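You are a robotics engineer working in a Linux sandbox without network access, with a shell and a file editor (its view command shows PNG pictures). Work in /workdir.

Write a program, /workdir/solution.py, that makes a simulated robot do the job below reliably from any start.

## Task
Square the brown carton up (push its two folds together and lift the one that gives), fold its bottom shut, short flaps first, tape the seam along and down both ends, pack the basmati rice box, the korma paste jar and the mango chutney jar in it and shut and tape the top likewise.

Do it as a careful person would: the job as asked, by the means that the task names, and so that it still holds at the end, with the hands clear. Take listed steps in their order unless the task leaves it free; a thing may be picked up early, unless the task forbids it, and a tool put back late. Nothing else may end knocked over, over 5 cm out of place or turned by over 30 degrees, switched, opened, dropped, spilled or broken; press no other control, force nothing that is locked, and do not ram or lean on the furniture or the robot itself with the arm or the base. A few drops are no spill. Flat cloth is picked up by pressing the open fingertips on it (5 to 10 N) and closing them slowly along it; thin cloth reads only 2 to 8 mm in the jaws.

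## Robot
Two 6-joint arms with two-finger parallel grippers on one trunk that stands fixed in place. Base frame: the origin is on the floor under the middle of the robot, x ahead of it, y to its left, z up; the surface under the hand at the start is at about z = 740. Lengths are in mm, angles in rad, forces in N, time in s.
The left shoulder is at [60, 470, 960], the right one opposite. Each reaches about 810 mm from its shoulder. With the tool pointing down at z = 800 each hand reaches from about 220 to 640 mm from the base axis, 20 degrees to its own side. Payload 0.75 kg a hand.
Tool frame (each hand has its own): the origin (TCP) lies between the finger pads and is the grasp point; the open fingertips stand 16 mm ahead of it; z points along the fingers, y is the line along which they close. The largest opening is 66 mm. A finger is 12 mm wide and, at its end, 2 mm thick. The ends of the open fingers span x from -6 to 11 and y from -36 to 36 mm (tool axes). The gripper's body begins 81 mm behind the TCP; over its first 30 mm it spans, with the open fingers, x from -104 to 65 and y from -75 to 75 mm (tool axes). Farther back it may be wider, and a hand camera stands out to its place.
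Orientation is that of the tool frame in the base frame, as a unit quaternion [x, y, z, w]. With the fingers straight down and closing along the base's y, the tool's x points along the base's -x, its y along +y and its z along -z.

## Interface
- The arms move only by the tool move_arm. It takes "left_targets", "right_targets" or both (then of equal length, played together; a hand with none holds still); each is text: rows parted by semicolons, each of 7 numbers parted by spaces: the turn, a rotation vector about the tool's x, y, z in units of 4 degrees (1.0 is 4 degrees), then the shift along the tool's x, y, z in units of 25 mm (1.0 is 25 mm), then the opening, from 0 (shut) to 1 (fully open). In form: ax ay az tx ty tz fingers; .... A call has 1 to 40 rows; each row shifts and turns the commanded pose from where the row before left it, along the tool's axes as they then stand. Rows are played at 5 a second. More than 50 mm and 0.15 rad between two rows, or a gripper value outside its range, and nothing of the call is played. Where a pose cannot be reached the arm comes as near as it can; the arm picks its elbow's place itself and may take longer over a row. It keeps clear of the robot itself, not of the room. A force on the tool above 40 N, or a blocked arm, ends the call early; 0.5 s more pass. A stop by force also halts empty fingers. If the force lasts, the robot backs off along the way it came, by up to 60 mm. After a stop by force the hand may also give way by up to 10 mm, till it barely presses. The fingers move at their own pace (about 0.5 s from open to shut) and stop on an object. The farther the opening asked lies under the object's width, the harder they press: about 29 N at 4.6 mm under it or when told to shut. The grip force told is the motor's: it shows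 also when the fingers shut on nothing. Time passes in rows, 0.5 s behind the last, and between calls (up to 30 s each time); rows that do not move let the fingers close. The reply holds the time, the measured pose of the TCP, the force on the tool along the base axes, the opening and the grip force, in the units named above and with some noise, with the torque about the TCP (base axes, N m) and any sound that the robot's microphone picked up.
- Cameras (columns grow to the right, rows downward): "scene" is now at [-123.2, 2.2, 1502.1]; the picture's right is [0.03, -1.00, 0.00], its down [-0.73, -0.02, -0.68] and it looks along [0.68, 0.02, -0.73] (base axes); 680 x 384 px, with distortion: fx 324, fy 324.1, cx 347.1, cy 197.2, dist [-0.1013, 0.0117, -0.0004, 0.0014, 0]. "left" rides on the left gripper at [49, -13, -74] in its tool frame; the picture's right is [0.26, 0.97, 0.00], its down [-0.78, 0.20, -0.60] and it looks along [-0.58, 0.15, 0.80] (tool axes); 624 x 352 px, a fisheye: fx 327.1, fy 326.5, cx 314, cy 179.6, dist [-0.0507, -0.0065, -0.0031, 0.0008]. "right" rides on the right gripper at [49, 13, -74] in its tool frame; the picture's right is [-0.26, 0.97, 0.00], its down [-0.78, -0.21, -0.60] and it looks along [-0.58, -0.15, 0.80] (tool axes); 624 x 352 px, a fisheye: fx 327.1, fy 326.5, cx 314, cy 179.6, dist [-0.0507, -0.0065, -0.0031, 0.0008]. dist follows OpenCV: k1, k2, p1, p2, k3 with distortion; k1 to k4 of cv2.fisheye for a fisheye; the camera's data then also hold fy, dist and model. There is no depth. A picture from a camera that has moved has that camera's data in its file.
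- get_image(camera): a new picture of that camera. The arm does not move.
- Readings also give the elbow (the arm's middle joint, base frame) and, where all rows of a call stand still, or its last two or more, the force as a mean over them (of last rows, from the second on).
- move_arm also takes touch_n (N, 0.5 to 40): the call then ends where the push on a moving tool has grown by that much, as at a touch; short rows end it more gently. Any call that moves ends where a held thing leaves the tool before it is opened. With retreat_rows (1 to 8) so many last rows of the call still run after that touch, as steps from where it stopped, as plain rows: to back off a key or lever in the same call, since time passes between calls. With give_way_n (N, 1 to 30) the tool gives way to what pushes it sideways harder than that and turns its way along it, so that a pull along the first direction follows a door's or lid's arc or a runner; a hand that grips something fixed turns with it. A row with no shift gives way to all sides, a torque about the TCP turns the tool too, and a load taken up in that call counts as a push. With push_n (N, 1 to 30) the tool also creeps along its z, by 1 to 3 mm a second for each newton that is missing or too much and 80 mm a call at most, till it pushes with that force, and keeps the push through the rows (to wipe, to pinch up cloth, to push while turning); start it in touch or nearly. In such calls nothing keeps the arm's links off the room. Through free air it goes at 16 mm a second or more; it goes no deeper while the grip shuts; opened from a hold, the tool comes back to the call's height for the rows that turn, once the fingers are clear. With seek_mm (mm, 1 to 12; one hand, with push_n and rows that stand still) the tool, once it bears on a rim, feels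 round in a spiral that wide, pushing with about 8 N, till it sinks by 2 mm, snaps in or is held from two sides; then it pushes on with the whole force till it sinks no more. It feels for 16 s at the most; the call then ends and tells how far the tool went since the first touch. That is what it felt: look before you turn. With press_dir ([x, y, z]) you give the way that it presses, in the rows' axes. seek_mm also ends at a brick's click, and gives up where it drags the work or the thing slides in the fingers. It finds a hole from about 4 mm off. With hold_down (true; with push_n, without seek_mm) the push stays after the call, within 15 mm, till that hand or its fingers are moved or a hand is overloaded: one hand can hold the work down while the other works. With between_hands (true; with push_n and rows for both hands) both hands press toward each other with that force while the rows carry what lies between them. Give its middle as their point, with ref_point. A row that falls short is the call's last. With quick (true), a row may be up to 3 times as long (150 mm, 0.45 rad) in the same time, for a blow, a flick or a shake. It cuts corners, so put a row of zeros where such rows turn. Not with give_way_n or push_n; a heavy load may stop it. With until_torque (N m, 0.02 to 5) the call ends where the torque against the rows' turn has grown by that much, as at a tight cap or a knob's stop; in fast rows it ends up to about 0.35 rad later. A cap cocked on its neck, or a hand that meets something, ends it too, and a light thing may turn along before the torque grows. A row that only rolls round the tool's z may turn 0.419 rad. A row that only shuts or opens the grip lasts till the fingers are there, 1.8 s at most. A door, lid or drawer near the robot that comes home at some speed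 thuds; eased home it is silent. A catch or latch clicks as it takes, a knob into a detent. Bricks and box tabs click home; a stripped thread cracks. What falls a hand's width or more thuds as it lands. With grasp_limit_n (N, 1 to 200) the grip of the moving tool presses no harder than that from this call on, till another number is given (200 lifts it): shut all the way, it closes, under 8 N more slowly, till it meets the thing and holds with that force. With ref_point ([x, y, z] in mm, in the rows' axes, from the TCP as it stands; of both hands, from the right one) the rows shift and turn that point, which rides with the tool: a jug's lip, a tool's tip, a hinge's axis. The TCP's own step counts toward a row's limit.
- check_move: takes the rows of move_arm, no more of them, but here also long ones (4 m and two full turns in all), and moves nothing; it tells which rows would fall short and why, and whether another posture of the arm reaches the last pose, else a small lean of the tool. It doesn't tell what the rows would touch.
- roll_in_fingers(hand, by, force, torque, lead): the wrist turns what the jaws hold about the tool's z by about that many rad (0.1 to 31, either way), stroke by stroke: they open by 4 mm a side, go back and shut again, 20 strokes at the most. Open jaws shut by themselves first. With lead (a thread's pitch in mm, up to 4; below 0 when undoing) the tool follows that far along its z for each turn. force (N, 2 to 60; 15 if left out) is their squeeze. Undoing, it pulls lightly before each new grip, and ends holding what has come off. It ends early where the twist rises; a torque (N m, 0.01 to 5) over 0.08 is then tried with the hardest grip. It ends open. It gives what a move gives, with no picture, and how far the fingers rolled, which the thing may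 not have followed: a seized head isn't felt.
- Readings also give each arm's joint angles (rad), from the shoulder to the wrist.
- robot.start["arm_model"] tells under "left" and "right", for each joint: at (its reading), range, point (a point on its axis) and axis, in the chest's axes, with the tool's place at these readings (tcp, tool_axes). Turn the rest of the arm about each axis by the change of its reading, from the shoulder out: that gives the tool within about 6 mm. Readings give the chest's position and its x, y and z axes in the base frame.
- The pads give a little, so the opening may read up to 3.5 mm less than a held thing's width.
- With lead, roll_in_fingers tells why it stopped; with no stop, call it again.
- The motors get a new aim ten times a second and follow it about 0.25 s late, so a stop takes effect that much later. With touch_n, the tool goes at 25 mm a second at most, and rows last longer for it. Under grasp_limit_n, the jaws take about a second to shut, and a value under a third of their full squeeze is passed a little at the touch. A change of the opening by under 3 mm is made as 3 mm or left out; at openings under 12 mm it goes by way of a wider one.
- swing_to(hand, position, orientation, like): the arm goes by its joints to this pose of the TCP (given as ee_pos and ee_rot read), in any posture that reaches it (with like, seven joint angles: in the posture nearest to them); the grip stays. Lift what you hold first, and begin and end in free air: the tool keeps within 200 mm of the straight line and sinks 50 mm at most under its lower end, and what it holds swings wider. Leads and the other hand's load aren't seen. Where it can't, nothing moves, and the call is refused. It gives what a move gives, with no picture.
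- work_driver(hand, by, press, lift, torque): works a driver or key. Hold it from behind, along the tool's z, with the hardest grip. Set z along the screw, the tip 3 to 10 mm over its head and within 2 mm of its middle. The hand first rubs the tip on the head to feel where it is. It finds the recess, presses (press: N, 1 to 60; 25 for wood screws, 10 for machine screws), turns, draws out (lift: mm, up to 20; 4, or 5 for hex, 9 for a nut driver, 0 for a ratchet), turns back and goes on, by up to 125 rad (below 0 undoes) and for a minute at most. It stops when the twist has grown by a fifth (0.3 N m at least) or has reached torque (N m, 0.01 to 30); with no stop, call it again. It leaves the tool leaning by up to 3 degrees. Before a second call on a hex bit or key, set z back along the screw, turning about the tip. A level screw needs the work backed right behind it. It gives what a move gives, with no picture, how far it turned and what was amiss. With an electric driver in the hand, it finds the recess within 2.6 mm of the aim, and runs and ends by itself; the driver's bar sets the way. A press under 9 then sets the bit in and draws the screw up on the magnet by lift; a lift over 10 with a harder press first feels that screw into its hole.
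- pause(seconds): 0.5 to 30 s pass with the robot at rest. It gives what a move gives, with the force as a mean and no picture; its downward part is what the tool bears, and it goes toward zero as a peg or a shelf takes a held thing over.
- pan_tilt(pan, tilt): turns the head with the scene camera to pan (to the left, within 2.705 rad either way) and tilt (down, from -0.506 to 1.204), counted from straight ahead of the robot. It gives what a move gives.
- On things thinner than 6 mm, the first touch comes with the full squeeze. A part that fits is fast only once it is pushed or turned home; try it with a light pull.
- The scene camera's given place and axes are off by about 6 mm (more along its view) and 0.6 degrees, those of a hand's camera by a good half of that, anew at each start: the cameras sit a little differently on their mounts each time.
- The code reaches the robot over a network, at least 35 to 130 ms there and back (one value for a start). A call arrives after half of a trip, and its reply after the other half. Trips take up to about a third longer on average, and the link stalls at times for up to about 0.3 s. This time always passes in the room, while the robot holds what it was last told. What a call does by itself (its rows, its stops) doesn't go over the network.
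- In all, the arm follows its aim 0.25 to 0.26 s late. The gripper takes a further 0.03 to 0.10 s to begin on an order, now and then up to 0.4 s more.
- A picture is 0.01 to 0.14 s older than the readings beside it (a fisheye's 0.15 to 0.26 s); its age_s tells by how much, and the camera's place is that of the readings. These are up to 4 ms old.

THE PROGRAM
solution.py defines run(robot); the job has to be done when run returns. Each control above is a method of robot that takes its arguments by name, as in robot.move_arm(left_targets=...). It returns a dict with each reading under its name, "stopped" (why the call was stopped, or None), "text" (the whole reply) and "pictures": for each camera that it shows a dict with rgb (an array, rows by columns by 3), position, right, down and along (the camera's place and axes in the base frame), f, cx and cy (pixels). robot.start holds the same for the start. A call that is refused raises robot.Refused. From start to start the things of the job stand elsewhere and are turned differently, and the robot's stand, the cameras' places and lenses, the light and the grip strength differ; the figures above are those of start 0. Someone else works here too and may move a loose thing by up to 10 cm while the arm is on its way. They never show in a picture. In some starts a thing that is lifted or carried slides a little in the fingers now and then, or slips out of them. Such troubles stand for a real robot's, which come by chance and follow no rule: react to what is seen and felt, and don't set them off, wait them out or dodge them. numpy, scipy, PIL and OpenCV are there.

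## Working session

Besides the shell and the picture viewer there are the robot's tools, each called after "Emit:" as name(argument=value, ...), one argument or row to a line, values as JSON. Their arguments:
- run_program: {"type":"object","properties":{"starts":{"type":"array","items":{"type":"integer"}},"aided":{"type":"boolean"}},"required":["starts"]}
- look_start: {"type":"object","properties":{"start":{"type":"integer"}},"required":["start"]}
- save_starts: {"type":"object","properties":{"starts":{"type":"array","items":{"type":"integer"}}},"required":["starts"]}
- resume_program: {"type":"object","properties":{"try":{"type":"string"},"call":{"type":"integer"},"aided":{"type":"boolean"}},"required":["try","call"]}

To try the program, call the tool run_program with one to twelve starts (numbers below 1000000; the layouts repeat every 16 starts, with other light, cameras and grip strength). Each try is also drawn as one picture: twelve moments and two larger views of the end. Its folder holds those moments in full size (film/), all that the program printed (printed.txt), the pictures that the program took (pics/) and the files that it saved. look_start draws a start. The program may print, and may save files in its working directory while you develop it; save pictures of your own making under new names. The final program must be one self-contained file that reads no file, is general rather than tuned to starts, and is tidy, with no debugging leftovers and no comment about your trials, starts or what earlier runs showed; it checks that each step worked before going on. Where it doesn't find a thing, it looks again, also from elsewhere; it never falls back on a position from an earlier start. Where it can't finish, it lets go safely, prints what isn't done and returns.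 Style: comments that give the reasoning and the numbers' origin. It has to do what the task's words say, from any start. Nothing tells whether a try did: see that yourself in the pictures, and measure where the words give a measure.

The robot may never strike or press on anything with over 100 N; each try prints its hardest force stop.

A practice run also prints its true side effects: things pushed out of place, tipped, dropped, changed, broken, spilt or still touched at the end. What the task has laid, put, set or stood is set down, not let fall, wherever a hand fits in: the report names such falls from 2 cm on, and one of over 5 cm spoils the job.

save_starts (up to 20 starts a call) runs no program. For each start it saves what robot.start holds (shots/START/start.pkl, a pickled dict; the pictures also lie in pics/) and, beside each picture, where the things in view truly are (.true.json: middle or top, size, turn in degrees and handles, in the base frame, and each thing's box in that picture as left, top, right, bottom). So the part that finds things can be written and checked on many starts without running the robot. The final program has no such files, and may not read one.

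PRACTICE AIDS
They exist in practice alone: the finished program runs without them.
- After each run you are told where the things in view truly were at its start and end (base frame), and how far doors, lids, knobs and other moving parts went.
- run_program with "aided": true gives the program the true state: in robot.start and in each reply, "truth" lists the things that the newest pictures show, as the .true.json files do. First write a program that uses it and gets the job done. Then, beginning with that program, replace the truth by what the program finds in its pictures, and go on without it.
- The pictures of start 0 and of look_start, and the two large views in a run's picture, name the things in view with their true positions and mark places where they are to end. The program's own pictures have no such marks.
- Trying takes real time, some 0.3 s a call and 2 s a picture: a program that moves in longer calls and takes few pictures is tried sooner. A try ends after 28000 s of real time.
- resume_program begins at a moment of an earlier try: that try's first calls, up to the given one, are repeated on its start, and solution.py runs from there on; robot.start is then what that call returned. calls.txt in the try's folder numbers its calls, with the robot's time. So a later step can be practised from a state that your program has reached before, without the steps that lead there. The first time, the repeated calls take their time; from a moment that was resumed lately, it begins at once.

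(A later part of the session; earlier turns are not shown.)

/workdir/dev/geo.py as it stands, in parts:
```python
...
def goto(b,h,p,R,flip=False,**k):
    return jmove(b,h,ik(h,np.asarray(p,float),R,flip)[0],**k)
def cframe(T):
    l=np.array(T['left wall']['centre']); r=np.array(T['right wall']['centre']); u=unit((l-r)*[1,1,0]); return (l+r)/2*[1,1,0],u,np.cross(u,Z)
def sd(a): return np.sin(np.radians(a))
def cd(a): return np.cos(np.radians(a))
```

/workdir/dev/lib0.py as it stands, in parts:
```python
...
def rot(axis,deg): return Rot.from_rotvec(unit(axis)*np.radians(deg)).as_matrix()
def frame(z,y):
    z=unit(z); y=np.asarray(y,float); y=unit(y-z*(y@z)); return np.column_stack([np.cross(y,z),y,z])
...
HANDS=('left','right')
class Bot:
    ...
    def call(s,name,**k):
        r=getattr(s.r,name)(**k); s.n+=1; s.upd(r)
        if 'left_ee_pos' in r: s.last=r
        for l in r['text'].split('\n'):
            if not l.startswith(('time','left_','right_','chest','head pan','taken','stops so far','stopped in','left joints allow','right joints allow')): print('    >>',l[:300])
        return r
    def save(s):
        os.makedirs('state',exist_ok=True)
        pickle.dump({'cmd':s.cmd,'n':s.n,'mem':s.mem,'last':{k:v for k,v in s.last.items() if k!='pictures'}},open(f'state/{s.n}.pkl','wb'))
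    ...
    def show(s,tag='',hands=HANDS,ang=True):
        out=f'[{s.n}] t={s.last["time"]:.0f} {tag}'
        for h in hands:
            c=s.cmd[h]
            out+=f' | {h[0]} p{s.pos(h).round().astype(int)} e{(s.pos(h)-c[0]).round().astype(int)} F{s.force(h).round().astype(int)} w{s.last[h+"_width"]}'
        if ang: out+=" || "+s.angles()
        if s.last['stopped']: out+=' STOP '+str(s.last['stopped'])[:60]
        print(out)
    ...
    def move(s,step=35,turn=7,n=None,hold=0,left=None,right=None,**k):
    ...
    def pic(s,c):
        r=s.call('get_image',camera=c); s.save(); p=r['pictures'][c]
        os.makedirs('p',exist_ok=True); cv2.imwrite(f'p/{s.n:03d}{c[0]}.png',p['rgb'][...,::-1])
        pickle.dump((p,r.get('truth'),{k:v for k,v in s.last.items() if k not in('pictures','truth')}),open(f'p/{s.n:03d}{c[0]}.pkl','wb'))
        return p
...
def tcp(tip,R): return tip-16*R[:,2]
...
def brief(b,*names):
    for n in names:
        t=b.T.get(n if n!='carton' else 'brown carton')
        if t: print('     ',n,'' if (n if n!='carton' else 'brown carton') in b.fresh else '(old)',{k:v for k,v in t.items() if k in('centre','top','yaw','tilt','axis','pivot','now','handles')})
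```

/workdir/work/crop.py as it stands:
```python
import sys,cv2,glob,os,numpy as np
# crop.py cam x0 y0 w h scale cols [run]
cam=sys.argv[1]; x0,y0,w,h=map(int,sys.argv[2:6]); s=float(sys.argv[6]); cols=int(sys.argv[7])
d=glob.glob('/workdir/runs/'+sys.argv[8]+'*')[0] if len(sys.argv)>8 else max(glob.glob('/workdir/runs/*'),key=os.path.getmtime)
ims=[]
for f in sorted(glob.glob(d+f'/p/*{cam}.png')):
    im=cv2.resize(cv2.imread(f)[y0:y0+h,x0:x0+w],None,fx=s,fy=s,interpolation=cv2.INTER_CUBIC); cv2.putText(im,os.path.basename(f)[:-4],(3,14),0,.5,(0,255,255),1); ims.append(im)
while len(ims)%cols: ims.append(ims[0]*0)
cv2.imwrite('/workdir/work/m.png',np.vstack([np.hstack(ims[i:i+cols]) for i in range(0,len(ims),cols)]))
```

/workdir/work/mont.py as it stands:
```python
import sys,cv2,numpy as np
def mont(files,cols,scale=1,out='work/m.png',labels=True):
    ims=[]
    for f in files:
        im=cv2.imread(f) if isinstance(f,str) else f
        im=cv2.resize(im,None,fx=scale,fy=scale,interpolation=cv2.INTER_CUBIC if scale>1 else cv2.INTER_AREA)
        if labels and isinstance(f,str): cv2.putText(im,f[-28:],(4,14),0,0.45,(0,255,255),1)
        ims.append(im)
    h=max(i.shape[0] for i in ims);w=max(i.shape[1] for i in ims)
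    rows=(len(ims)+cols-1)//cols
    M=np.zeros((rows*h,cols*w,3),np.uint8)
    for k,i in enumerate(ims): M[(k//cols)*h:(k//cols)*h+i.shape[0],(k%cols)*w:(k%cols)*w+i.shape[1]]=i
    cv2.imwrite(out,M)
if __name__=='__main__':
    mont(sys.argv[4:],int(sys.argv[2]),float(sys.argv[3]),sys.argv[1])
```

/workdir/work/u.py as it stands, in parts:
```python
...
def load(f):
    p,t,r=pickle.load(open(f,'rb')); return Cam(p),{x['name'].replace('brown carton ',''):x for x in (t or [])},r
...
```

```bash
cd /workdir; cat runs/032_start10/log.txt; cat runs/031_start10/log.txt; ls runs/031_start10 runs/032_start10/p; cat runs/031_start10/solution.py 2>/dev/null | sed -n '/^def run/,$p' | head -50; cat dev/lib.py | head -20
```

```text
[107] t=143  | l p[335  66 988] e[0 3 5] F[-6 11 -4] w65.9 || bbf=-2 fbf=-1 ftf=1 lbf=63 ltf=-1 lw=87 rbf=69 rtf=1 rw=87
[108] t=145 (66, 0) | l p[335  62 938] e[ 1 -1 10] F[ 2 -1  6] w65.9 || bbf=-2 fbf=-2 ftf=1 lbf=84 ltf=-1 lw=87 rbf=69 rtf=1 rw=87
[109] t=147 (66, 20) | l p[334  63 918] e[ 0  1 10] F[ 1 -1  6] w65.9 || bbf=-2 fbf=-2 ftf=1 lbf=102 ltf=-1 lw=87 rbf=69 rtf=1 rw=87
[110] t=148 (66, 35) | l p[334  64 904] e[-1  1 11] F[1 0 6] w65.9 || bbf=-2 fbf=-2 ftf=1 lbf=115 ltf=-1 lw=87 rbf=69 rtf=1 rw=87
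[111] t=149 (50, 45) | l p[334  65 894] e[-1 -1 11] F[ 1 -2  7] w50.0 || bbf=-2 fbf=-1 ftf=1 lbf=128 ltf=-1 lw=87 rbf=69 rw=87
[112] t=151 (35, 48) | l p[332  69 889] e[-2 -4  9] F[  7 -11   8] w33.8 || bbf=-1 fbf=-1 ftf=1 lbf=143 ltf=-1 lw=87 rbf=69 rw=87
[113] t=152 (24, 48) | l p[332  75 889] e[0 0 0] F[  6 -10   8] w23.0 || bbf=-1 fbf=-1 ftf=1 lbf=154 ltf=-1 lw=87 rbf=69 rw=87 STOP stopped in row 3 (left hand): the held thing left the tool; 
[116] t=156 free | l p[335  64 977] e[  0   1 -11] F[ 2 -2 -5] w65.9 || bbf=-1 fbf=-1 ftf=1 lbf=100 ltf=-1 lw=87 rbf=69 rtf=1 rw=87
[119] t=159  | r p[ 335 -112  978] e[-5 -2 -5] F[-7 -9 -4] w65.9 || bbf=-1 fbf=-1 ftf=1 lbf=100 ltf=-1 lw=87 rbf=69 rtf=1 rw=87
[120] t=161 (66, 0) | r p[ 338 -110  932] e[-2  0  4] F[1 2 6] w65.9 || bbf=-1 fbf=-1 ftf=1 lbf=84 ltf=-1 lw=87 rbf=90 rtf=1 rw=87
[121] t=163 (66, 20) | r p[ 339 -111  912] e[-1 -1  4] F[1 2 6] w65.9 || bbf=-1 fbf=-1 ftf=1 lbf=84 ltf=-1 lw=87 rbf=110 rtf=1 rw=87
[122] t=164 (66, 35) | r p[ 340 -110  897] e[0 0 4] F[1 2 6] w65.9 || bbf=-1 fbf=-1 ftf=1 lbf=84 ltf=-1 lw=87 rbf=122 rtf=1 rw=87
[123] t=166 (50, 45) | r p[ 340 -111  891] e[0 2 8] F[ 4  6 14] w50.0 || bbf=-1 fbf=-1 lbf=84 ltf=-1 lw=87 rbf=132 rtf=1 rw=87
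[124] t=167 (35, 48) | r p[ 340 -114  891] e[0 0 0] F[ 6  9 17] w34.2 || bbf=-1 ftf=1 lbf=84 ltf=-1 lw=91 rbf=142 rtf=1 rw=91 STOP stopped in row 4 (right hand): the held thing left the tool;
[125] t=169 (12, 48) | r p[ 340 -123  892] e[0 0 0] F[5 6 5] w11.5 || bbf=-1 fbf=1 ftf=1 lbf=83 ltf=-1 lw=88 rbf=168 rtf=1 rw=88 STOP stopped in row 4 (right hand): the held thing left the tool;
[128] t=173 free | r p[ 339 -112  976] e[ -1  -2 -12] F[ 0  1 -6] w65.5 || bbf=-1 ftf=1 lbf=84 ltf=-1 lw=87 rbf=91 rtf=1 rw=87
left [-51.4  19.   79.  -16.7  62.7 -47.5] (array([ -65.8,    9.4,   88.7,  -12.2,   54. , -155.2]), array([ 104.2,  371.4, 1246.2])) (array([ -54.8,   21.3,   89.8,  -21.6,   44.7, -136.7]), array([ 155. ,  335.5, 1217.8]))
right [  46.3   12.2   89.    19.8   62.1 -141.7] (array([ 39. ,  32.2,  53.7,  24.9,  77.2, 122.9]), array([ 223.6, -337.6, 1182. ])) (array([ 45.8,  20.1,  91.6,  28.7,  51. , 116.8]), array([ 171.2, -355.7, 1221. ]))
[110] t=155  | l p[233   1 999] e[0 0 8] F[ 1 -2  4] w0.0 | r p[444 -52 990] e[-5 -2  0] F[5 5 4] w0.0 || bbf=-2 fbf=-1 ftf=1 lbf=63 ltf=-1 lw=87 rbf=69 rtf=1 rw=87
[112] t=157 0 | l p[250   5 995] e[-7  2  5] F[-7  9 -2] w0.0 | r p[426 -57 979] e[  2  -5 -12] F[16 11  3] w0.0 || bbf=3 fbf=3 ftf=1 lbf=63 ltf=-1 lw=88 rbf=69 rtf=1 rw=88
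[113] t=158 10 | l p[259   5 995] e[-10   2   4] F[-8 11 -2] w0.0 | r p[420 -60 980] e[  6  -8 -11] F[16  9  2] w0.0 || bbf=5 fbf=6 ftf=1 lbf=63 ltf=-1 lw=90 rbf=69 rtf=1 rw=90
[114] t=159 20 | l p[260   1 995] e[-19  -3   6] F[-11  12   1] w0.0 | r p[418 -67 981] e[ 15 -14  -8] F[18  8  3] w0.0 || bbf=5 fbf=7 ftf=1 lbf=63 ltf=-1 lw=90 rbf=69 rtf=1 rw=90
[116] t=160 30 | l p[262  -2 995] e[-27  -7   9] F[-15  13   6] w0.0 | r p[418 -75 981] e[ 25 -21  -5] F[18  5  4] w0.0 || bbf=5 fbf=7 ftf=1 lbf=63 ltf=-1 lw=90 rbf=69 rtf=1 rw=90
[117] t=161 40 | l p[264  -4 995] e[-34 -10  14] F[-16  16   9] w0.0 | r p[419 -81 981] e[ 34 -26   0] F[23  5  8] w0.0 || bbf=6 fbf=7 ftf=1 lbf=64 ltf=-1 lw=90 rbf=69 rtf=1 rw=90
[119] t=162 50 | l p[266  -6 995] e[-40 -12  21] F[-19  16  14] w0.0 | r p[418 -87 981] e[ 42 -32   7] F[26  4 12] w0.0 || bbf=6 fbf=7 ftf=2 lbf=64 ltf=-1 lw=90 rbf=69 rtf=1 rw=90
[120] t=163 60 | l p[269  -8 995] e[-44 -14  29] F[-22  19  21] w0.0 | r p[419 -92 981] e[ 50 -36  15] F[26  3 15] w0.0 || bbf=6 fbf=7 ftf=2 lbf=64 ltf=-1 lw=90 rbf=69 rtf=1 rw=90
[122] t=164 75 | l p[271  -9 995] e[0 0 0] F[-2  3 -1] w0.0 | r p[422 -97 981] e[0 0 0] F[-8 -7 -2] w0.0 || bbf=5 btf=1 fbf=5 lbf=63 ltf=-1 lw=90 rbf=69 rtf=1 rw=90 STOP stopped in row 2 (left hand): the force on the tool passed i
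[123] t=167 90 | l p[278 -12 994] e[0 0 0] F[-4  6 -1] w0.0 | r p[432 -97 981] e[0 0 0] F[4 2 0] w0.0 || bbf=4 btf=6 fbf=6 ftf=-2 lbf=63 ltf=-1 lw=90 rbf=69 rtf=1 rw=90 STOP stopped in row 10 (left hand): the force on the tool passed 
[124] t=169 100 | l p[282 -15 994] e[0 0 0] F[-4  5 -2] w0.0 | r p[ 437 -101  980] e[0 0 0] F[2 1 1] w0.0 || bbf=4 btf=2 fbf=6 ftf=-2 lbf=63 ltf=-1 lw=90 rbf=69 rtf=1 rw=90 STOP stopped in row 10 (left hand): the force on the tool passed 
runs/031_start10:
calls.txt
film
film.png
log.txt
p
pics
printed.txt
solution.py
state

runs/032_start10/p:
105s.pkl
105s.png
114s.pkl
114s.png
117s.pkl
117s.png
126s.pkl
126s.png
129s.pkl
129s.png
def run(robot):
    b=Bot(robot); T=b.T; b.pic('scene'); c,u,w=cframe(T)
    def pose(h,a,out=0,up=0,r=60):
        s=1 if h=='left' else -1; o=-w*s; z=-Z*cd(30)-s*u*sd(30); R=frame(z,w)
        if R[:,0]@(s*u)>0: R=R@rot(Z,180)
        return (tcp(c+s*u*25+o*(75-r*sd(a)+6*cd(a)+out)+Z*(917+r*cd(a)+6*sd(a)+up),R),R,0)
    for h in HANDS: print(h,qnow(b,h),ik(h,*pose(h,0,25,40)[:2]),ik(h,*pose(h,90)[:2]))
    b.move(**{h:(b.cmd[h][0]+u*(50 if h=='left' else -50)+50*Z,) for h in HANDS})
    for h in HANDS: goto(b,h,*pose(h,0,25,50)[:2])
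    b.move(**{h:pose(h,0,25) for h in HANDS},hold=1); b.show(); b.pic('scene')
    for a in (0,10,20,30,40,50,60,75,90,100):
        b.move(**{h:pose(h,a) for h in HANDS},step=8); b.show(a)
        if a in(20,40,60,100): b.pic('scene')
_run=run
def run(robot):
    import sys,traceback
    old=sys.stdout; sys.stdout=open('log.txt','w',buffering=1)
    try: _run(robot)
    except Exception: traceback.print_exc(file=sys.stdout)
    sys.stdout=old
import numpy as np, os, json, pickle, cv2, re
from scipy.spatial.transform import Rotation as Rot
np.set_printoptions(precision=1, suppress=True, linewidth=200)
def V(*a): return np.array(a, float)
def unit(v): v=np.asarray(v,float); return v/np.linalg.norm(v)
def rot(axis,deg): return Rot.from_rotvec(unit(axis)*np.radians(deg)).as_matrix()
def frame(z,y):
    z=unit(z); y=np.asarray(y,float); y=unit(y-z*(y@z)); return np.column_stack([np.cross(y,z),y,z])
X,Y,Z=np.eye(3)
DOWN=frame([0,0,-1],[0,1,0])
HANDS=('left','right')
class Bot:
    def __init__(s,robot):
        s.r=robot; s.last=robot.start; s.n=0; s.mem={}
        if RESUME: s.__dict__.update(pickle.load(open(f'/workdir/runs/{RESUME[0]}/state/{RESUME[1]}.pkl','rb')))
        else: s.cmd={h:[s.pos(h),s.ori(h),min(1,s.last[h+'_width']/66)] for h in HANDS}
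        s.T={}; s.upd(robot.start)
    def upd(s,r):
        for t in r.get('truth',[]): s.T[t['name'].replace('brown carton ','')]=t
        s.fresh=[t['name'].replace('brown carton ','') for t in r.get('truth',[])]
```

```bash
cd /workdir; python3 - <<'E'
import pickle,glob
f=sorted(glob.glob('runs/032_start10/p/*.pkl'))[-1]
p,t,l=pickle.load(open(f,'rb'))
for x in t: print(x)
E
./last 2 1.2 >/dev/null
```

```text
{'name': 'brown carton', 'centre': [252.0, -36.0, 866.0], 'size': [220.0, 101.0, 4.0], 'yaw': -83.0, 'tilt': 90, 'foot_top_z': [816.0, 917.0]}
{'name': 'basmati rice box', 'centre': [572.0, 280.0, 773.0], 'size': [105.0, 46.0, 66.0], 'yaw': 40.0, 'tilt': 0, 'foot_top_z': [740.0, 806.0]}
{'name': 'brown carton inside', 'top': [328.0, -28.0, 911.0], 'size': [208.0, 138.0], 'yaw': -83.0}
{'name': 'korma paste jar', 'centre': [610.0, 165.0, 773.0], 'size': [54.0, 54.0, 66.0], 'yaw': 123.0, 'tilt': 0, 'foot_top_z': [740.0, 806.0]}
{'name': 'mango chutney jar', 'centre': [447.0, 241.0, 773.0], 'size': [54.0, 54.0, 66.0], 'yaw': -113.0, 'tilt': 0, 'foot_top_z': [740.0, 806.0]}
{'name': 'brown carton right bottom flap', 'centre': [338.0, -104.0, 913.0], 'handles': [[312.0, -76.0, 913.0]], 'moves': 'turns', 'axis': [-1.0, -0.07, 0.0], 'pivot': [341.0, -142.0, 913.0], 'now': 90.6, 'shut_open': [90.0, 0.0]}
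{'name': 'brown carton back bottom flap', 'centre': [405.0, -25.0, 955.0], 'handles': [[410.0, -61.0, 985.0]], 'moves': 'turns', 'axis': [0.12, -0.99, 0.0], 'pivot': [405.0, -25.0, 917.0], 'now': -0.6, 'shut_open': [90.0, 0.0]}
{'name': 'brown carton right wall', 'centre': [341.0, -142.0, 866.0], 'moves': 'turns', 'axis': [0.0, 0.0, 1.0], 'pivot': [266.0, -146.0, 866.0], 'now': 87.4, 'shut_open': [90.0, 0.0]}
{'name': 'brown carton front bottom flap', 'centre': [252.0, -36.0, 955.0], 'handles': [[248.0, -1.0, 985.0]], 'moves': 'turns', 'axis': [-0.12, 0.99, 0.0], 'pivot': [252.0, -36.0, 917.0], 'now': 0.5, 'shut_open': [90.0, 0.0]}
{'name': 'brown carton back wall', 'centre': [405.0, -25.0, 866.0], 'moves': 'turns', 'axis': [0.0, 0.0, 1.0], 'pivot': [416.0, -135.0, 866.0], 'now': 92.6, 'shut_open': [90.0, 0.0]}
{'name': 'brown carton left bottom flap', 'centre': [318.0, 42.0, 918.0], 'handles': [[344.0, 15.0, 921.0]], 'moves': 'turns', 'axis': [1.0, 0.07, 0.0], 'pivot': [316.0, 80.0, 913.0], 'now': 83.5, 'shut_open': [90.0, 0.0]}
{'name': 'brown carton left wall', 'centre': [316.0, 80.0, 866.0], 'moves': 'turns', 'axis': [0.0, 0.0, 1.0], 'pivot': [391.0, 84.0, 866.0], 'now': 87.4, 'shut_open': [90.0, 0.0]}
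{'name': 'brown carton right top flap', 'centre': [341.0, -141.0, 782.0], 'handles': [[341.0, -141.0, 752.0]], 'moves': 'turns', 'axis': [1.0, 0.07, 0.0], 'pivot': [341.0, -142.0, 820.0], 'now': 0.9, 'shut_open': [90.0, 0.0]}
{'name': 'brown carton back top flap', 'centre': [405.0, -25.0, 778.0], 'handles': [[404.0, -25.0, 748.0]], 'moves': 'turns', 'axis': [-0.12, 0.99, 0.0], 'pivot': [405.0, -25.0, 816.0], 'now': 0.5, 'shut_open': [90.0, 0.0]}
{'name': 'brown carton front top flap', 'centre': [253.0, -36.0, 778.0], 'handles': [[253.0, -36.0, 748.0]], 'moves': 'turns', 'axis': [0.12, -0.99, 0.0], 'pivot': [252.0, -36.0, 816.0], 'now': 1.2, 'shut_open': [90.0, 0.0]}
{'name': 'brown carton left top flap', 'centre': [316.0, 81.0, 782.0], 'handles': [[316.0, 82.0, 752.0]], 'moves': 'turns', 'axis': [-1.0, -0.07, 0.0], 'pivot': [316.0, 80.0, 820.0], 'now': -1.1, 'shut_open': [90.0, 0.0]}
```

View /workdir/work/m.png

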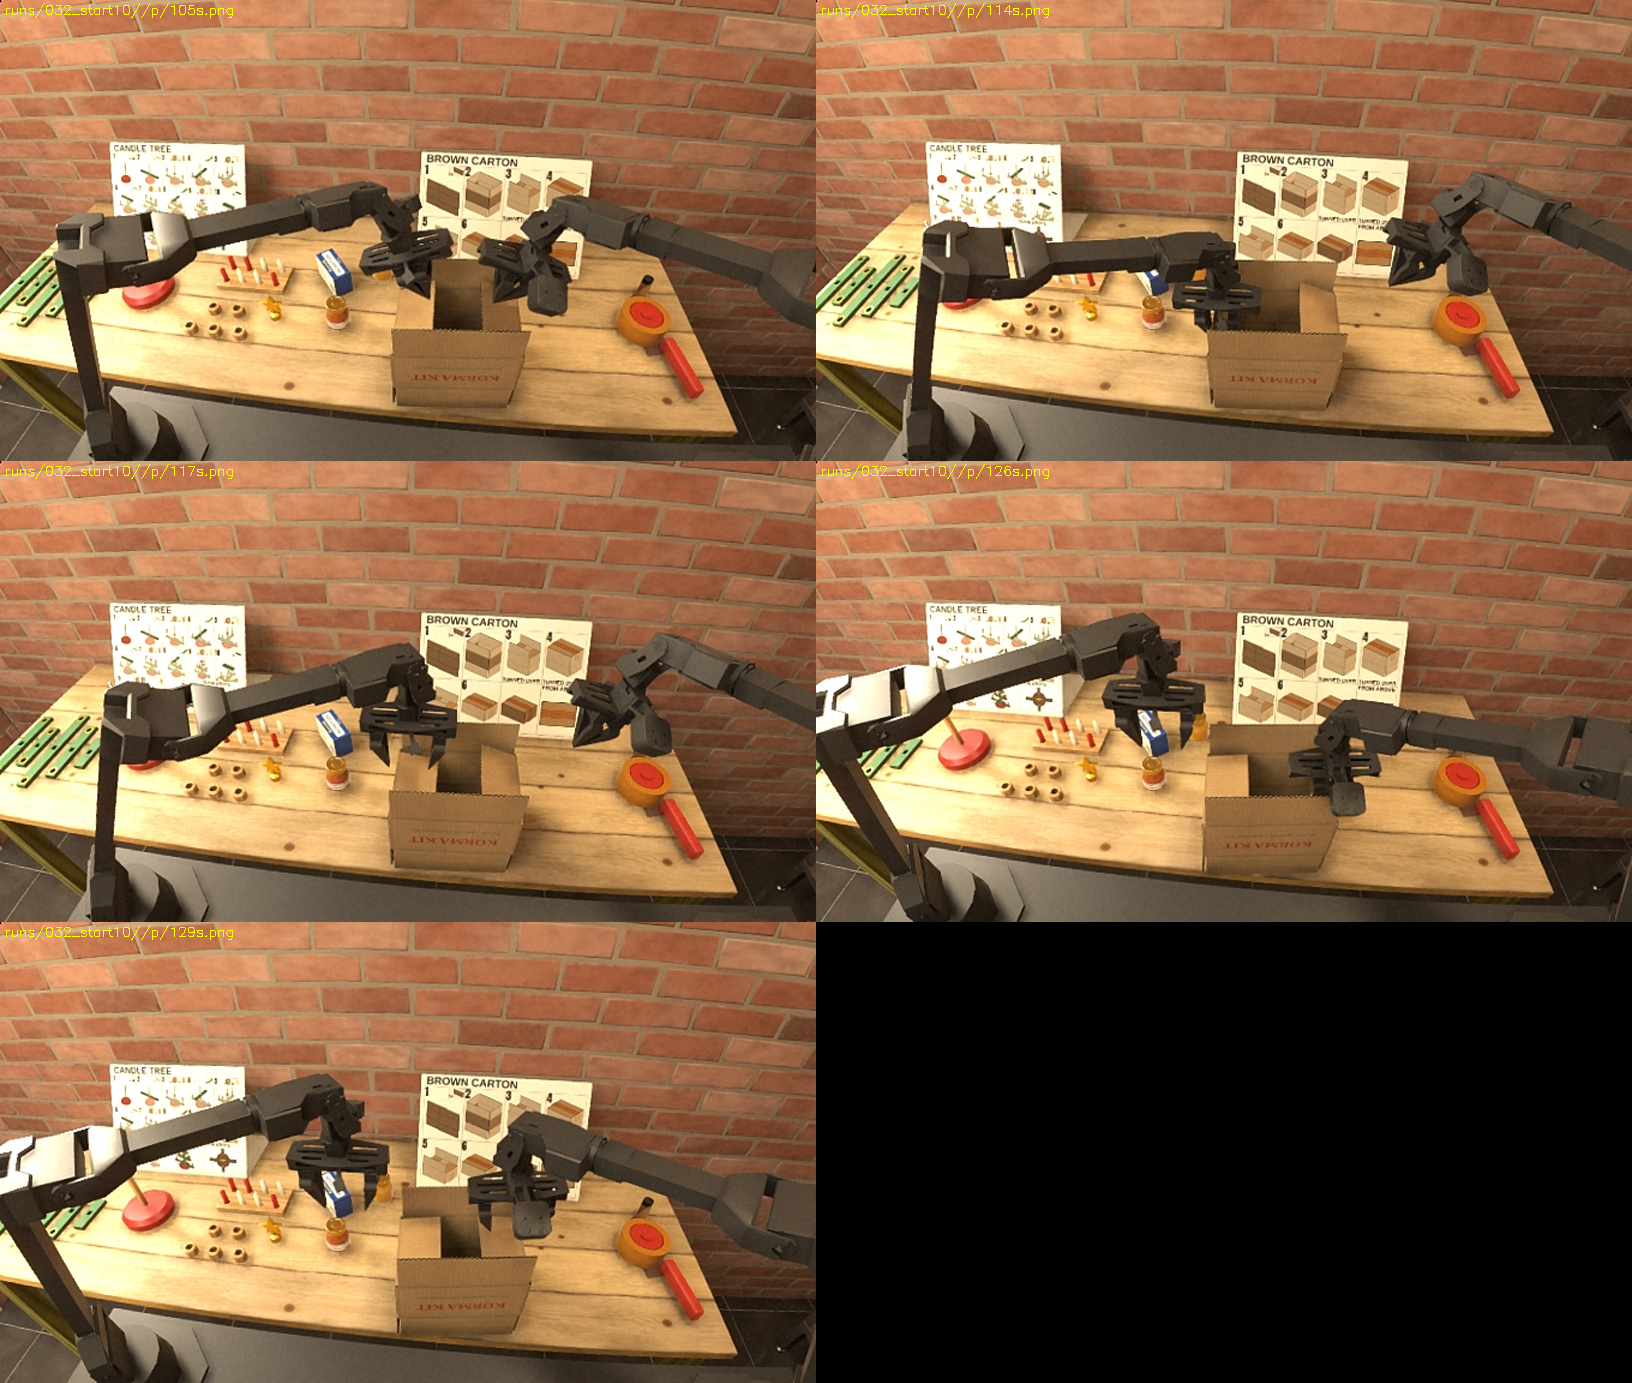

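```bash
cd /workdir; cat > dev/e.py <<'E'
def run(robot):
    b=Bot(robot); T=b.T; b.pic('scene'); c,u,w=cframe(T)
    def pose(h,a,out=0,up=0,r=60,lean=30):
        s=1 if h=='left' else -1; o=-w*s; z=-Z*cd(lean)-s*u*sd(lean); R=frame(z,w)
        if R[:,0]@(s*u)>0: R=R@rot(Z,180)
        return (tcp(c+s*u*30+o*(75-r*sd(a)+6*cd(a)+out)+Z*(917+r*cd(a)+6*sd(a)+up),R),R,0)
    b.move(**{h:(b.cmd[h][0]+u*(50 if h=='left' else -50)+50*Z,None,0) for h in HANDS})
    for h in HANDS: goto(b,h,*pose(h,0,25,50)[:2])
    b.move(**{h:pose(h,0,25) for h in HANDS},hold=1); b.show(); b.pic('scene')
    for a in (0,20,40,60,75,90,100):
        b.move(**{h:pose(h,a) for h in HANDS},step=8); b.show(a)
        if a in(40,100): b.pic('scene')
    b.move(**{h:pose(h,100,up=-8) for h in HANDS},step=4); b.show('down'); b.pic('scene'); brief(b,'carton')
    b.call('pause',seconds=10); b.save()
    for a in (75,60,40,20):
        b.move(**{h:pose(h,a) for h in HANDS},step=8,hold=2); b.show(a)
    b.pic('scene')
E
./mk dev/e.py 032 129
```

```text
(no output)
```

Emit:
resume_program(
  try="032_start10",
  call=129,
  aided=true,
)

```text
start 10: the program ran to its end; ended at 215 s after 24 calls; force stops 0; side effects: none; picture: runs/033_start10/film.png
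truly, at the start (base frame, mm): brown carton middle [445.0, -55.0, 742.0], turned -90.0 degrees; basmati rice box middle [572.0, 280.0, 773.0], turned 40.0 degrees; brown carton inside top [400.0, -55.0, 818.0], turned -90.0 degrees; korma paste jar middle [610.0, 165.0, 773.0], turned 123.0 degrees; mango chutney jar middle [447.0, 241.0, 773.0], turned -113.0 degrees; brown carton left bottom flap middle [360.0, -20.0, 748.0], turned to 0.0 degrees (shut 90.0, open 0.0); brown carton front bottom flap middle [356.0, -55.0, 742.0], turned to 0.0 degrees (shut 90.0, open 0.0); lid middle [447.0, 241.0, 802.0], turned -113.0 degrees; brown carton left wall middle [445.0, -20.0, 748.0], turned to 2.0 degrees (shut 90.0, open 0.0); brown carton back bottom flap middle [356.0, -205.0, 751.0], turned to 0.0 degrees (shut 90.0, open 0.0); brown carton back wall middle [445.0, -205.0, 751.0], turned to 178.0 degrees (shut 90.0, open 0.0); brown carton left top flap middle [530.0, -20.0, 748.0], turned to 0.0 degrees (shut 90.0, open 0.0); brown carton front top flap middle [534.0, -55.0, 742.0], turned to 0.0 degrees (shut 90.0, open 0.0); gold star middle [445.0, 395.0, 777.0], turned -90.0 degrees; brown carton back top flap middle [534.0, -205.0, 751.0], turned to 0.0 degrees (shut 90.0, open 0.0); wooden bead middle [380.0, 456.0, 752.0], turned 90.0 degrees
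truly, at the end (base frame, mm): brown carton middle [250.0, -24.0, 866.0], turned -95.0 degrees; basmati rice box middle [572.0, 280.0, 773.0], turned 40.0 degrees; brown carton inside top [326.0, -30.0, 911.0], turned -95.0 degrees; korma paste jar middle [610.0, 165.0, 773.0], turned 123.0 degrees; mango chutney jar middle [447.0, 241.0, 773.0], turned -113.0 degrees; brown carton front bottom flap middle [280.0, -26.0, 940.0], turned to 53.1 degrees (shut 90.0, open 0.0); brown carton back bottom flap middle [372.0, -40.0, 940.0], turned to 53.1 degrees (shut 90.0, open 0.0); brown carton left bottom flap middle [330.0, 40.0, 914.0], turned to 89.2 degrees (shut 90.0, open 0.0); brown carton right bottom flap middle [321.0, -107.0, 913.0], turned to 90.5 degrees (shut 90.0, open 0.0); brown carton back wall middle [402.0, -43.0, 866.0], turned to 92.6 degrees (shut 90.0, open 0.0); brown carton left wall middle [335.0, 78.0, 866.0], turned to 87.4 degrees (shut 90.0, open 0.0); brown carton right wall middle [317.0, -145.0, 866.0], turned to 87.4 degrees (shut 90.0, open 0.0); brown carton front top flap middle [250.0, -24.0, 778.0], turned to 0.1 degrees (shut 90.0, open 0.0); brown carton back top flap middle [401.0, -43.0, 778.0], turned to 1.0 degrees (shut 90.0, open 0.0); brown carton left top flap middle [335.0, 79.0, 782.0], turned to -1.1 degrees (shut 90.0, open 0.0); brown carton right top flap middle [317.0, -144.0, 782.0], turned to 0.9 degrees (shut 90.0, open 0.0)
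truly, parts that move: brown carton left bottom flap turns from 90 (shut) to 0 (open) degrees: 0 at the start, 0 to 154.3 on the way, 89.2 at the end; brown carton front bottom flap turns from 90 (shut) to 0 (open) degrees: 0 at the start, -1.5 to 90.3 on the way, 53.1 at the end; brown carton left wall turns from 90 (shut) to 0 (open) degrees: 2 at the start, 2 to 91.6 on the way, 87.4 at the end; brown carton back bottom flap turns from 90 (shut) to 0 (open) degrees: 0 at the start, -1.7 to 90.3 on the way, 53.1 at the end; brown carton back wall turns from 90 (shut) to 0 (open) degrees: 178 at the start, 88.4 to 178 on the way, 92.6 at the end; brown carton left top flap turns from 90 (shut) to 0 (open) degrees: 0 at the start, -1.4 to 0 on the way, -1.1 at the end; brown carton front top flap turns from 90 (shut) to 0 (open) degrees: 0 at the start, -3.4 to 1.5 on the way, 0.1 at the end; brown carton back top flap turns from 90 (shut) to 0 (open) degrees: 0 at the start, -0.4 to 4.6 on the way, 1 at the end
```

```bash
cd /workdir; ./last; python3 work/crop.py s 250 130 300 230 1.6 3
```

```text
runs/033_start10/
[135] t=189  | l p[219  -4 992] e[0 1 1] F[0 0 4] w0.0 | r p[438 -57 996] e[0 0 5] F[3 2 4] w0.0 || bbf=-1 ftf=1 lbf=84 ltf=-1 lw=87 rbf=91 rtf=1 rw=87
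[137] t=190 0 | l p[238  -2 987] e[-6  1 -4] F[-7 10 -1] w0.0 | r p[421 -64 984] e[ 7 -4 -7] F[15 10  2] w0.0 || bbf=3 fbf=3 ftf=1 lbf=83 ltf=-1 lw=88 rbf=90 rtf=1 rw=88
[138] t=192 20 | l p[253  -2 986] e[-12  -2  -3] F[-8 11  0] w0.0 | r p[405 -70 984] e[13 -8 -5] F[15  8  3] w0.0 || bbf=9 fbf=11 ftf=1 lbf=84 ltf=-1 lw=92 rbf=90 rtf=1 rw=92
[139] t=193 40 | l p[267  -3 981] e[-17  -5   0] F[-8  6  6] w0.0 | r p[388 -73 980] e[14 -9 -1] F[14  7  5] w0.0 || bbf=22 fbf=23 ftf=1 lbf=84 ltf=-1 lw=91 rbf=90 rtf=1 rw=91
[141] t=194 60 | l p[276  -5 969] e[-22  -9   3] F[-9  4  6] w0.0 | r p[379 -75 974] e[20 -9  8] F[14  7  9] w0.0 || bbf=33 fbf=39 ftf=2 lbf=86 ltf=-1 lw=90 rbf=90 rtf=1 rw=90
[142] t=195 75 | l p[287  -6 958] e[-19 -10   6] F[-3 -2  9] w0.0 | r p[367 -74 960] e[16 -7  8] F[11  5  8] w0.0 || bbf=59 fbf=57 ftf=1 lbf=88 ltf=-1 lw=90 rbf=90 rtf=1 rw=90
[143] t=196 90 | l p[293  -7 943] e[-16 -12   7] F[-3 -4  9] w0.0 | r p[362 -74 948] e[15 -7 12] F[9 4 9] w0.0 || bbf=76 fbf=77 ftf=1 lbf=89 ltf=-1 lw=90 rbf=90 rtf=1 rw=90
[144] t=197 100 | l p[295  -6 933] e[-14 -11   7] F[-3 -3  9] w0.0 | r p[361 -73 939] e[14 -6 13] F[ 4 -1 10] w0.0 || bbf=88 btf=1 fbf=90 ftf=1 lbf=90 ltf=-1 lw=90 rbf=90 rtf=1 rw=90
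[146] t=198 down | l p[301  -6 933] e[ -9 -11  15] F[-4  3 16] w0.0 | r p[367 -74 937] e[19 -7 19] F[ 5 -3 16] w0.0 || bbf=90 btf=5 fbf=90 ftf=-3 lbf=90 ltf=-1 lw=90 rbf=90 rtf=1 rw=90
      carton  {'centre': [254.0, -33.0, 866.0], 'yaw': -94.0, 'tilt': 90}
[149] t=211 75 | l p[296  -1 938] e[ -9  -5 -14] F[-2 -2 -3] w0.0 | r p[357 -71 948] e[ 6 -4 -4] F[ 1 -2 -3] w0.0 || bbf=79 btf=1 fbf=85 lbf=90 ltf=-1 lw=88 rbf=90 rtf=1 rw=88
[150] t=212 60 | l p[295   2 949] e[ -3  -1 -17] F[ 0 -2 -5] w0.0 | r p[359 -68 962] e[ 0 -2 -4] F[-2 -3 -4] w0.0 || bbf=64 btf=1 fbf=71 lbf=89 ltf=-1 lw=87 rbf=90 rtf=1 rw=87
[151] t=214 40 | l p[284   3 962] e[  0   1 -19] F[ 2 -2 -6] w0.0 | r p[370 -64 983] e[-3  0  3] F[-9 -8 -3] w0.0 || bbf=53 btf=1 fbf=53 lbf=89 ltf=-1 lw=87 rbf=90 rtf=1 rw=87
[152] t=215 20 | l p[267  -1 976] e[  3  -1 -14] F[  6 -10  -2] w0.0 | r p[389 -63 992] e[-4 -1  2] F[-9 -8 -3] w0.0 || bbf=53 btf=1 fbf=53 lbf=89 ltf=-1 lw=87 rbf=90 rtf=1 rw=87
```

View /workdir/work/m.png

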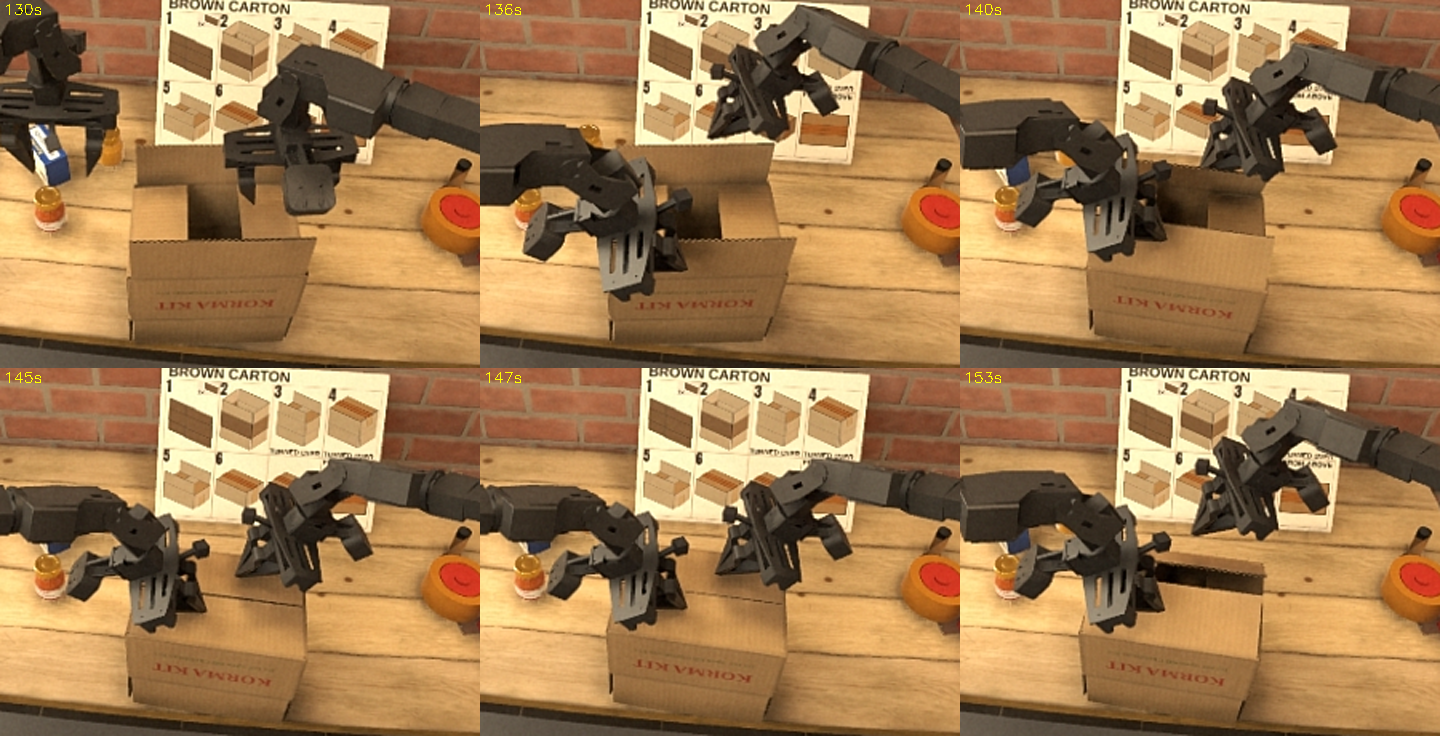

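```bash
cd /workdir; for r in 018 022 023; do echo == $r; sed -n '/^def run/,/^_run/p' runs/${r}_*/solution.py; head -c 2500 runs/${r}_*/log.txt; done; ls runs/01[5-9]*/p runs/02[0-4]*/p
```

```text
== 018
def run(robot):
    b=Bot(robot); T=b.T; 
    b.move(right=([420,-450,1000],DOWN,1),hold=1); b.pic('right')
    g=T['red tape gun']; Rz=rot(Z,g['yaw']); H=np.array(g['handles'][0]); G=H+Rz@V(45,3,-3)
    b.move(right=(G+100*Z,Rz@DOWN,1)); b.move(right=(G,),step=15,hold=1); b.show(); b.pic('right')
    b.move(right=(None,None,0),hold=4); b.show(); brief(b,'red tape gun')
    rel(b,'right',[0,0,150],step=20,hold=2); b.show(); b.pic('right'); brief(b,'red tape gun')
    RO=V(-185,-45,0); R=gunR(0)
    b.move(right=(V(450,-290,830)-R@RO,R),left=([500,-60,900],rot(Z,90)@rot(Y,0)@DOWN,0),turn=5,hold=2); b.show(); b.pic('right'); b.head(-0.3,0.95); b.pic('scene'); brief(b,'red tape gun')
    touch(b,'left',[0,0,-150],10,step=8); rel(b,'left',[0,0,-4]); b.show('left down')
    rel(b,'right',[0,0,-40],step=10); touch(b,'right',[0,0,-60],8); b.show('roller down'); b.pic('scene'); b.pic('right'); brief(b,'red tape gun')
    rel(b,'right',[0,0,-3]); 
    for i in range(3):
        rel(b,'right',[0,35,0],step=10,hold=1); b.show(); b.pic('scene'); brief(b,'red tape gun','inside')
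    b.pic('right')
    print(b.fresh)
_run=run
def run(robot):
    import sys,traceback
    old=sys.stdout; sys.stdout=open('log.txt','w',buffering=1)
    try: _run(robot)
    except Exception: traceback.print_exc(file=sys.stdout)
    sys.stdout=old
[4] t=7  | l p[ 331  255 1065] e[0 0 0] F[1 0 0] w65.9 | r p[ 411 -492  769] e[2 2 3] F[-2  0  4] w65.9 || rw=2
[6] t=9  | l p[ 331  255 1065] e[0 0 0] F[0 0 0] w65.9 | r p[ 411 -492  769] e[2 1 3] F[ 1 -1  4] w22.3 || rw=2
      red tape gun  {'centre': [453.0, -465.0, 769.0], 'yaw': 11.0, 'tilt': 0, 'handles': [[364.0, -500.0, 769.0]]}
[7] t=12  | l p[ 331  255 1065] e[0 0 0] F[ 0 -1  0] w65.9 | r p[ 401 -490  903] e[ -8   3 -13] F[  1   0 -11] w21.6 || rw=2
      red tape gun  {'centre': [441.0, -463.0, 894.0], 'yaw': 14.0, 'tilt': 9, 'handles': [[356.0, -503.0, 910.0]]}
Traceback (most recent call last):
  File "solution.py", line 165, in run
    try: _run(robot)
         ~~~~^^^^^^^
  File "solution.py", line 153, in run
    b.move(right=(V(450,-290,830)-R@RO,R),left=([500,-60,900],rot(Z,90)@rot(Y,0)@DOWN,0),turn=5,hold=2); b.show(); b.pic('right'); b.head(-0.3,0.95); b.pic('scene'); brief(b,'red tape gun')
    ~~~~~~^^^^^^^^^^^^^^^^^^^^^^^^^^^^^^^^^^^^^^^^^^^^^^^^^^^^^^^^^^^^^^^^^^^^^^^^^^^^^^^^^^^^^^^^^^^^^
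  File "solution.py", line 81, in move
    return s.play(plans,**k)
           ~~~~~~^^^^^^^^^^^
  File "solution.py", line 54, in play
    if bad: raise RuntimeError(f'{h} path: {bad}')
            ^^^^^^^^^^^^^^^^^^^^^^^^^^^^^^^^^^^^^^
RuntimeError: left path: row 23 too far [442.2  47.9 956.6]
== 022
def run(robot):
    b=Bot(robot); T=b.T; 
    b.move(left=([330,160,960],rot(X,-35)@DOWN,1))
    RO=V(-185,-45,0)
    for i,phi in enumerate((0,30,-40)):
        R0=gunR(phi,-X); R=R0@rot(Y,-7)
        p=V(450,-20,800)-R0@RO
        if i==0: swing(b,'right',p+60*Z,R,True)
        b.move(right=(p,R),turn=5,hold=1); b.pic('scene'); brief(b,'red tape gun'); b.show()
        rel(b,'right',[0,0,-10],step=10); touch(b,'right',[0,0,-60],8); rel(b,'right',[0,0,-8],hold=3); b.show('down')
        rel(b,'right',[-60,0,0],step=6,hold=1); b.show('drawn'); brief(b,'red tape gun','inside')
        rel(b,'right',[0,0,70],step=10,hold=1); b.show('up'); b.pic('scene'); brief(b,'red tape gun','inside')
_run=run
def run(robot):
    import sys,traceback
    old=sys.stdout; sys.stdout=open('log.txt','w',buffering=1)
    try: _run(robot)
    except Exception: traceback.print_exc(file=sys.stdout)
    sys.stdout=old
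Traceback (most recent call last):
  File "solution.py", line 168, in run
    try: _run(robot)
         ~~~~^^^^^^^
  File "solution.py", line 159, in run
    if i==0: swing(b,'right',p+60*Z,R,True)
             ~~~~~^^^^^^^^^^^^^^^^^^^^^^^^^
  File "solution.py", line 150, in swing
    b.call('swing_to',hand=h,position=[float(x) for x in p],orientation=[float(x) for x in Rot.from_matrix(R).as_quat()],like=readings(h,q))
    ~~~~~~^^^^^^^^^^^^^^^^^^^^^^^^^^^^^^^^^^^^^^^^^^^^^^^^^^^^^^^^^^^^^^^^^^^^^^^^^^^^^^^^^^^^^^^^^^^^^^^^^^^^^^^^^^^^^^^^^^^^^^^^^^^^^^^^^^
  File "solution.py", line 26, in call
    r=getattr(s.r,name)(**k); s.n+=1; s.upd(r)
Refused: it found no way there; nothing moved
== 023
def run(robot):
    b=Bot(robot); T=b.T; 
    b.move(left=([330,260,960],rot(X,-35)@DOWN,1))
    RO=V(-185,-45,0)
    for i,phi in enumerate((0,30,-40)):
        R0=gunR(phi,-X); R=R0@rot(Y,-7)
        p=V(450,-20,800)-R0@RO
        if i==0: jmove(b,'right',[35,-20,110,-110,70,-21],[30,-10,100,100,65,59],ik('right',p+60*Z,R)[0],pts=[RO])
        b.move(right=(p,R),turn=5,hold=1); b.pic('scene'); brief(b,'red tape gun'); b.show()
        rel(b,'right',[0,0,-10],step=10); touch(b,'right',[0,0,-60],8); rel(b,'right',[0,0,-8],hold=3); b.show('down')
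        rel(b,'right',[-60,0,0],step=6,hold=1); b.show('drawn'); brief(b,'red tape gun','inside')
        rel(b,'right',[0,0,70],step=10,hold=1); b.show('up'); b.pic('scene'); brief(b,'red tape gun','inside')
_run=run
def run(robot):
    import sys,traceback
    old=sys.stdout; sys.stdout=open('log.txt','w',buffering=1)
    try: _run(robot)
    except Exception: traceback.print_exc(file=sys.stdout)
    sys.stdout=old
      red tape gun  {'centre': [505.0, -14.0, 932.0], 'yaw': -49.0, 'tilt': 87, 'handles': [[484.0, -10.0, 1025.0]]}
[40] t=62  | l p[329 260 964] e[-1  0  4] F[ 1 -1 -6] w65.9 | r p[497 -21 987] e[ 2 -1  2] F[2 1 1] w21.6 || lw=2
[43] t=66 down | l p[329 260 964] e[-1  0  4] F[2 0 0] w65.9 | r p[499 -21 959] e[ 4 -1  8] F[1 1 3] w21.6 || lw=2
[44] t=69 drawn | l p[329 260 964] e[-1  0  4] F[2 1 1] w65.9 | r p[441 -20 958] e[6 0 7] F[10  6  1] w21.6 || lw=2
      red tape gun  {'centre': [445.0, -13.0, 904.0], 'yaw': -63.0, 'tilt': 88, 'handles': [[427.0, -10.0, 997.0]]}
      inside  {'top': [401.0, -55.0, 818.0], 'yaw': -90.0}
[45] t=71 up | l p[329 260 964] e[-1  0  4] F[2 0 1] w65.9 | r p[436 -20 998] e[  1   0 -22] F[  1   0 -13] w21.6 || lw=2
      red tape gun  {'centre': [441.0, -15.0, 944.0], 'yaw': -90.0, 'tilt': 85, 'handles': [[424.0, -8.0, 1037.0]]}
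      inside  {'top': [401.0, -55.0, 818.0], 'yaw': -90.0}
      red tape gun  {'centre': [567.0, -15.0, 871.0], 'yaw': -171.0, 'tilt': 86, 'handles': [[596.0, -8.0, 962.0]]}
[48] t=73  | l p[329 260 964] e[-1  0  4] F[1 0 0] w65.9 | r p[584 -22 931] e[ 2 -2 -7] F[-22 -10   0] w21.6 || lw=2
Traceback (most recent call last):
  File "solution.py", line 193, in run
    try: _run(robot)
         ~~~~^^^^^^^
  File "solution.py", line 186, in run
    rel(b,'right',[0,0,-10],step=10); touch(b,'right',[0,0,-60],8); rel(b,'right',[0,0,-8],hold=3); b.show('down')
                                      ~~~~~^^^^^^^^^^^^^^^^^^^^^^^
  File "solution.py", line 90, in touch
    r=b.move(**{h:(b.cmd[h][0]+np.asarray(d,float),)},step=step,touch_n=n); return bool(r['stopped'])
  File "solution.py", line 81, in move
    return s.play(plans,**k)
           ~~~~~~^^^^^^^^^^^
  File "solution.py", line 54, in play
    if bad and check: raise RuntimeError(f'{h} path: {bad}')
                      ^^^^^^^^^^^^^^^^^^^^^^^^^^^^^^^^^^^^^^
RuntimeError: right path: row 3 joints [ 25.3  68.1  37.2  89.7  67.5 106.1]
runs/015_start10/p:
031s.pkl
031s.png
037r.pkl
037r.png
039r.pkl
039r.png
041s.pkl
041s.png
043s.pkl
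043s.png
045s.pkl
045s.png
047s.pkl
047s.png

runs/016_start10/p:
002s.pkl
002s.png

runs/017_start10/p:
002r.pkl
002r.png
004r.pkl
004r.png
006r.pkl
006r.png
008r.pkl
008r.png
010r.pkl
010r.png
013r.pkl
013r.png
017s.pkl
017s.png
018r.pkl
018r.png

runs/018_start10/p:
002r.pkl
002r.png
005r.pkl
005r.png
008r.pkl
008r.png

runs/019_start10/p:
010r.pkl
010r.png
012s.pkl
012s.png
018s.pkl
018s.png
019r.pkl
019r.png
022s.pkl
022s.png
024s.pkl
024s.png
026s.pkl
026s.png
027r.pkl
027r.png

runs/020_start10/p:
030l.pkl
030l.png
032l.pkl
032l.png
034l.pkl
034l.png
035s.pkl
035s.png

runs/023_start10/p:
040s.pkl
040s.png
046s.pkl
046s.png
048s.pkl
048s.png

runs/024_start10/p:
048s.pkl
048s.png
050s.pkl
050s.png
051l.pkl
051l.png
054s.pkl
054s.png
056s.pkl
056s.png
058s.pkl
058s.png
059l.pkl
059l.png
062s.pkl
062s.png
```

```bash
cd /workdir; python3 work/mont.py work/m.png 2 1.25 runs/018_start10/p/002r.png runs/017_start10/p/004r.png runs/017_start10/p/008r.png runs/020_start10/p/030l.png runs/020_start10/p/032l.png runs/024_start10/p/051l.png
```

```text
(no output)
```

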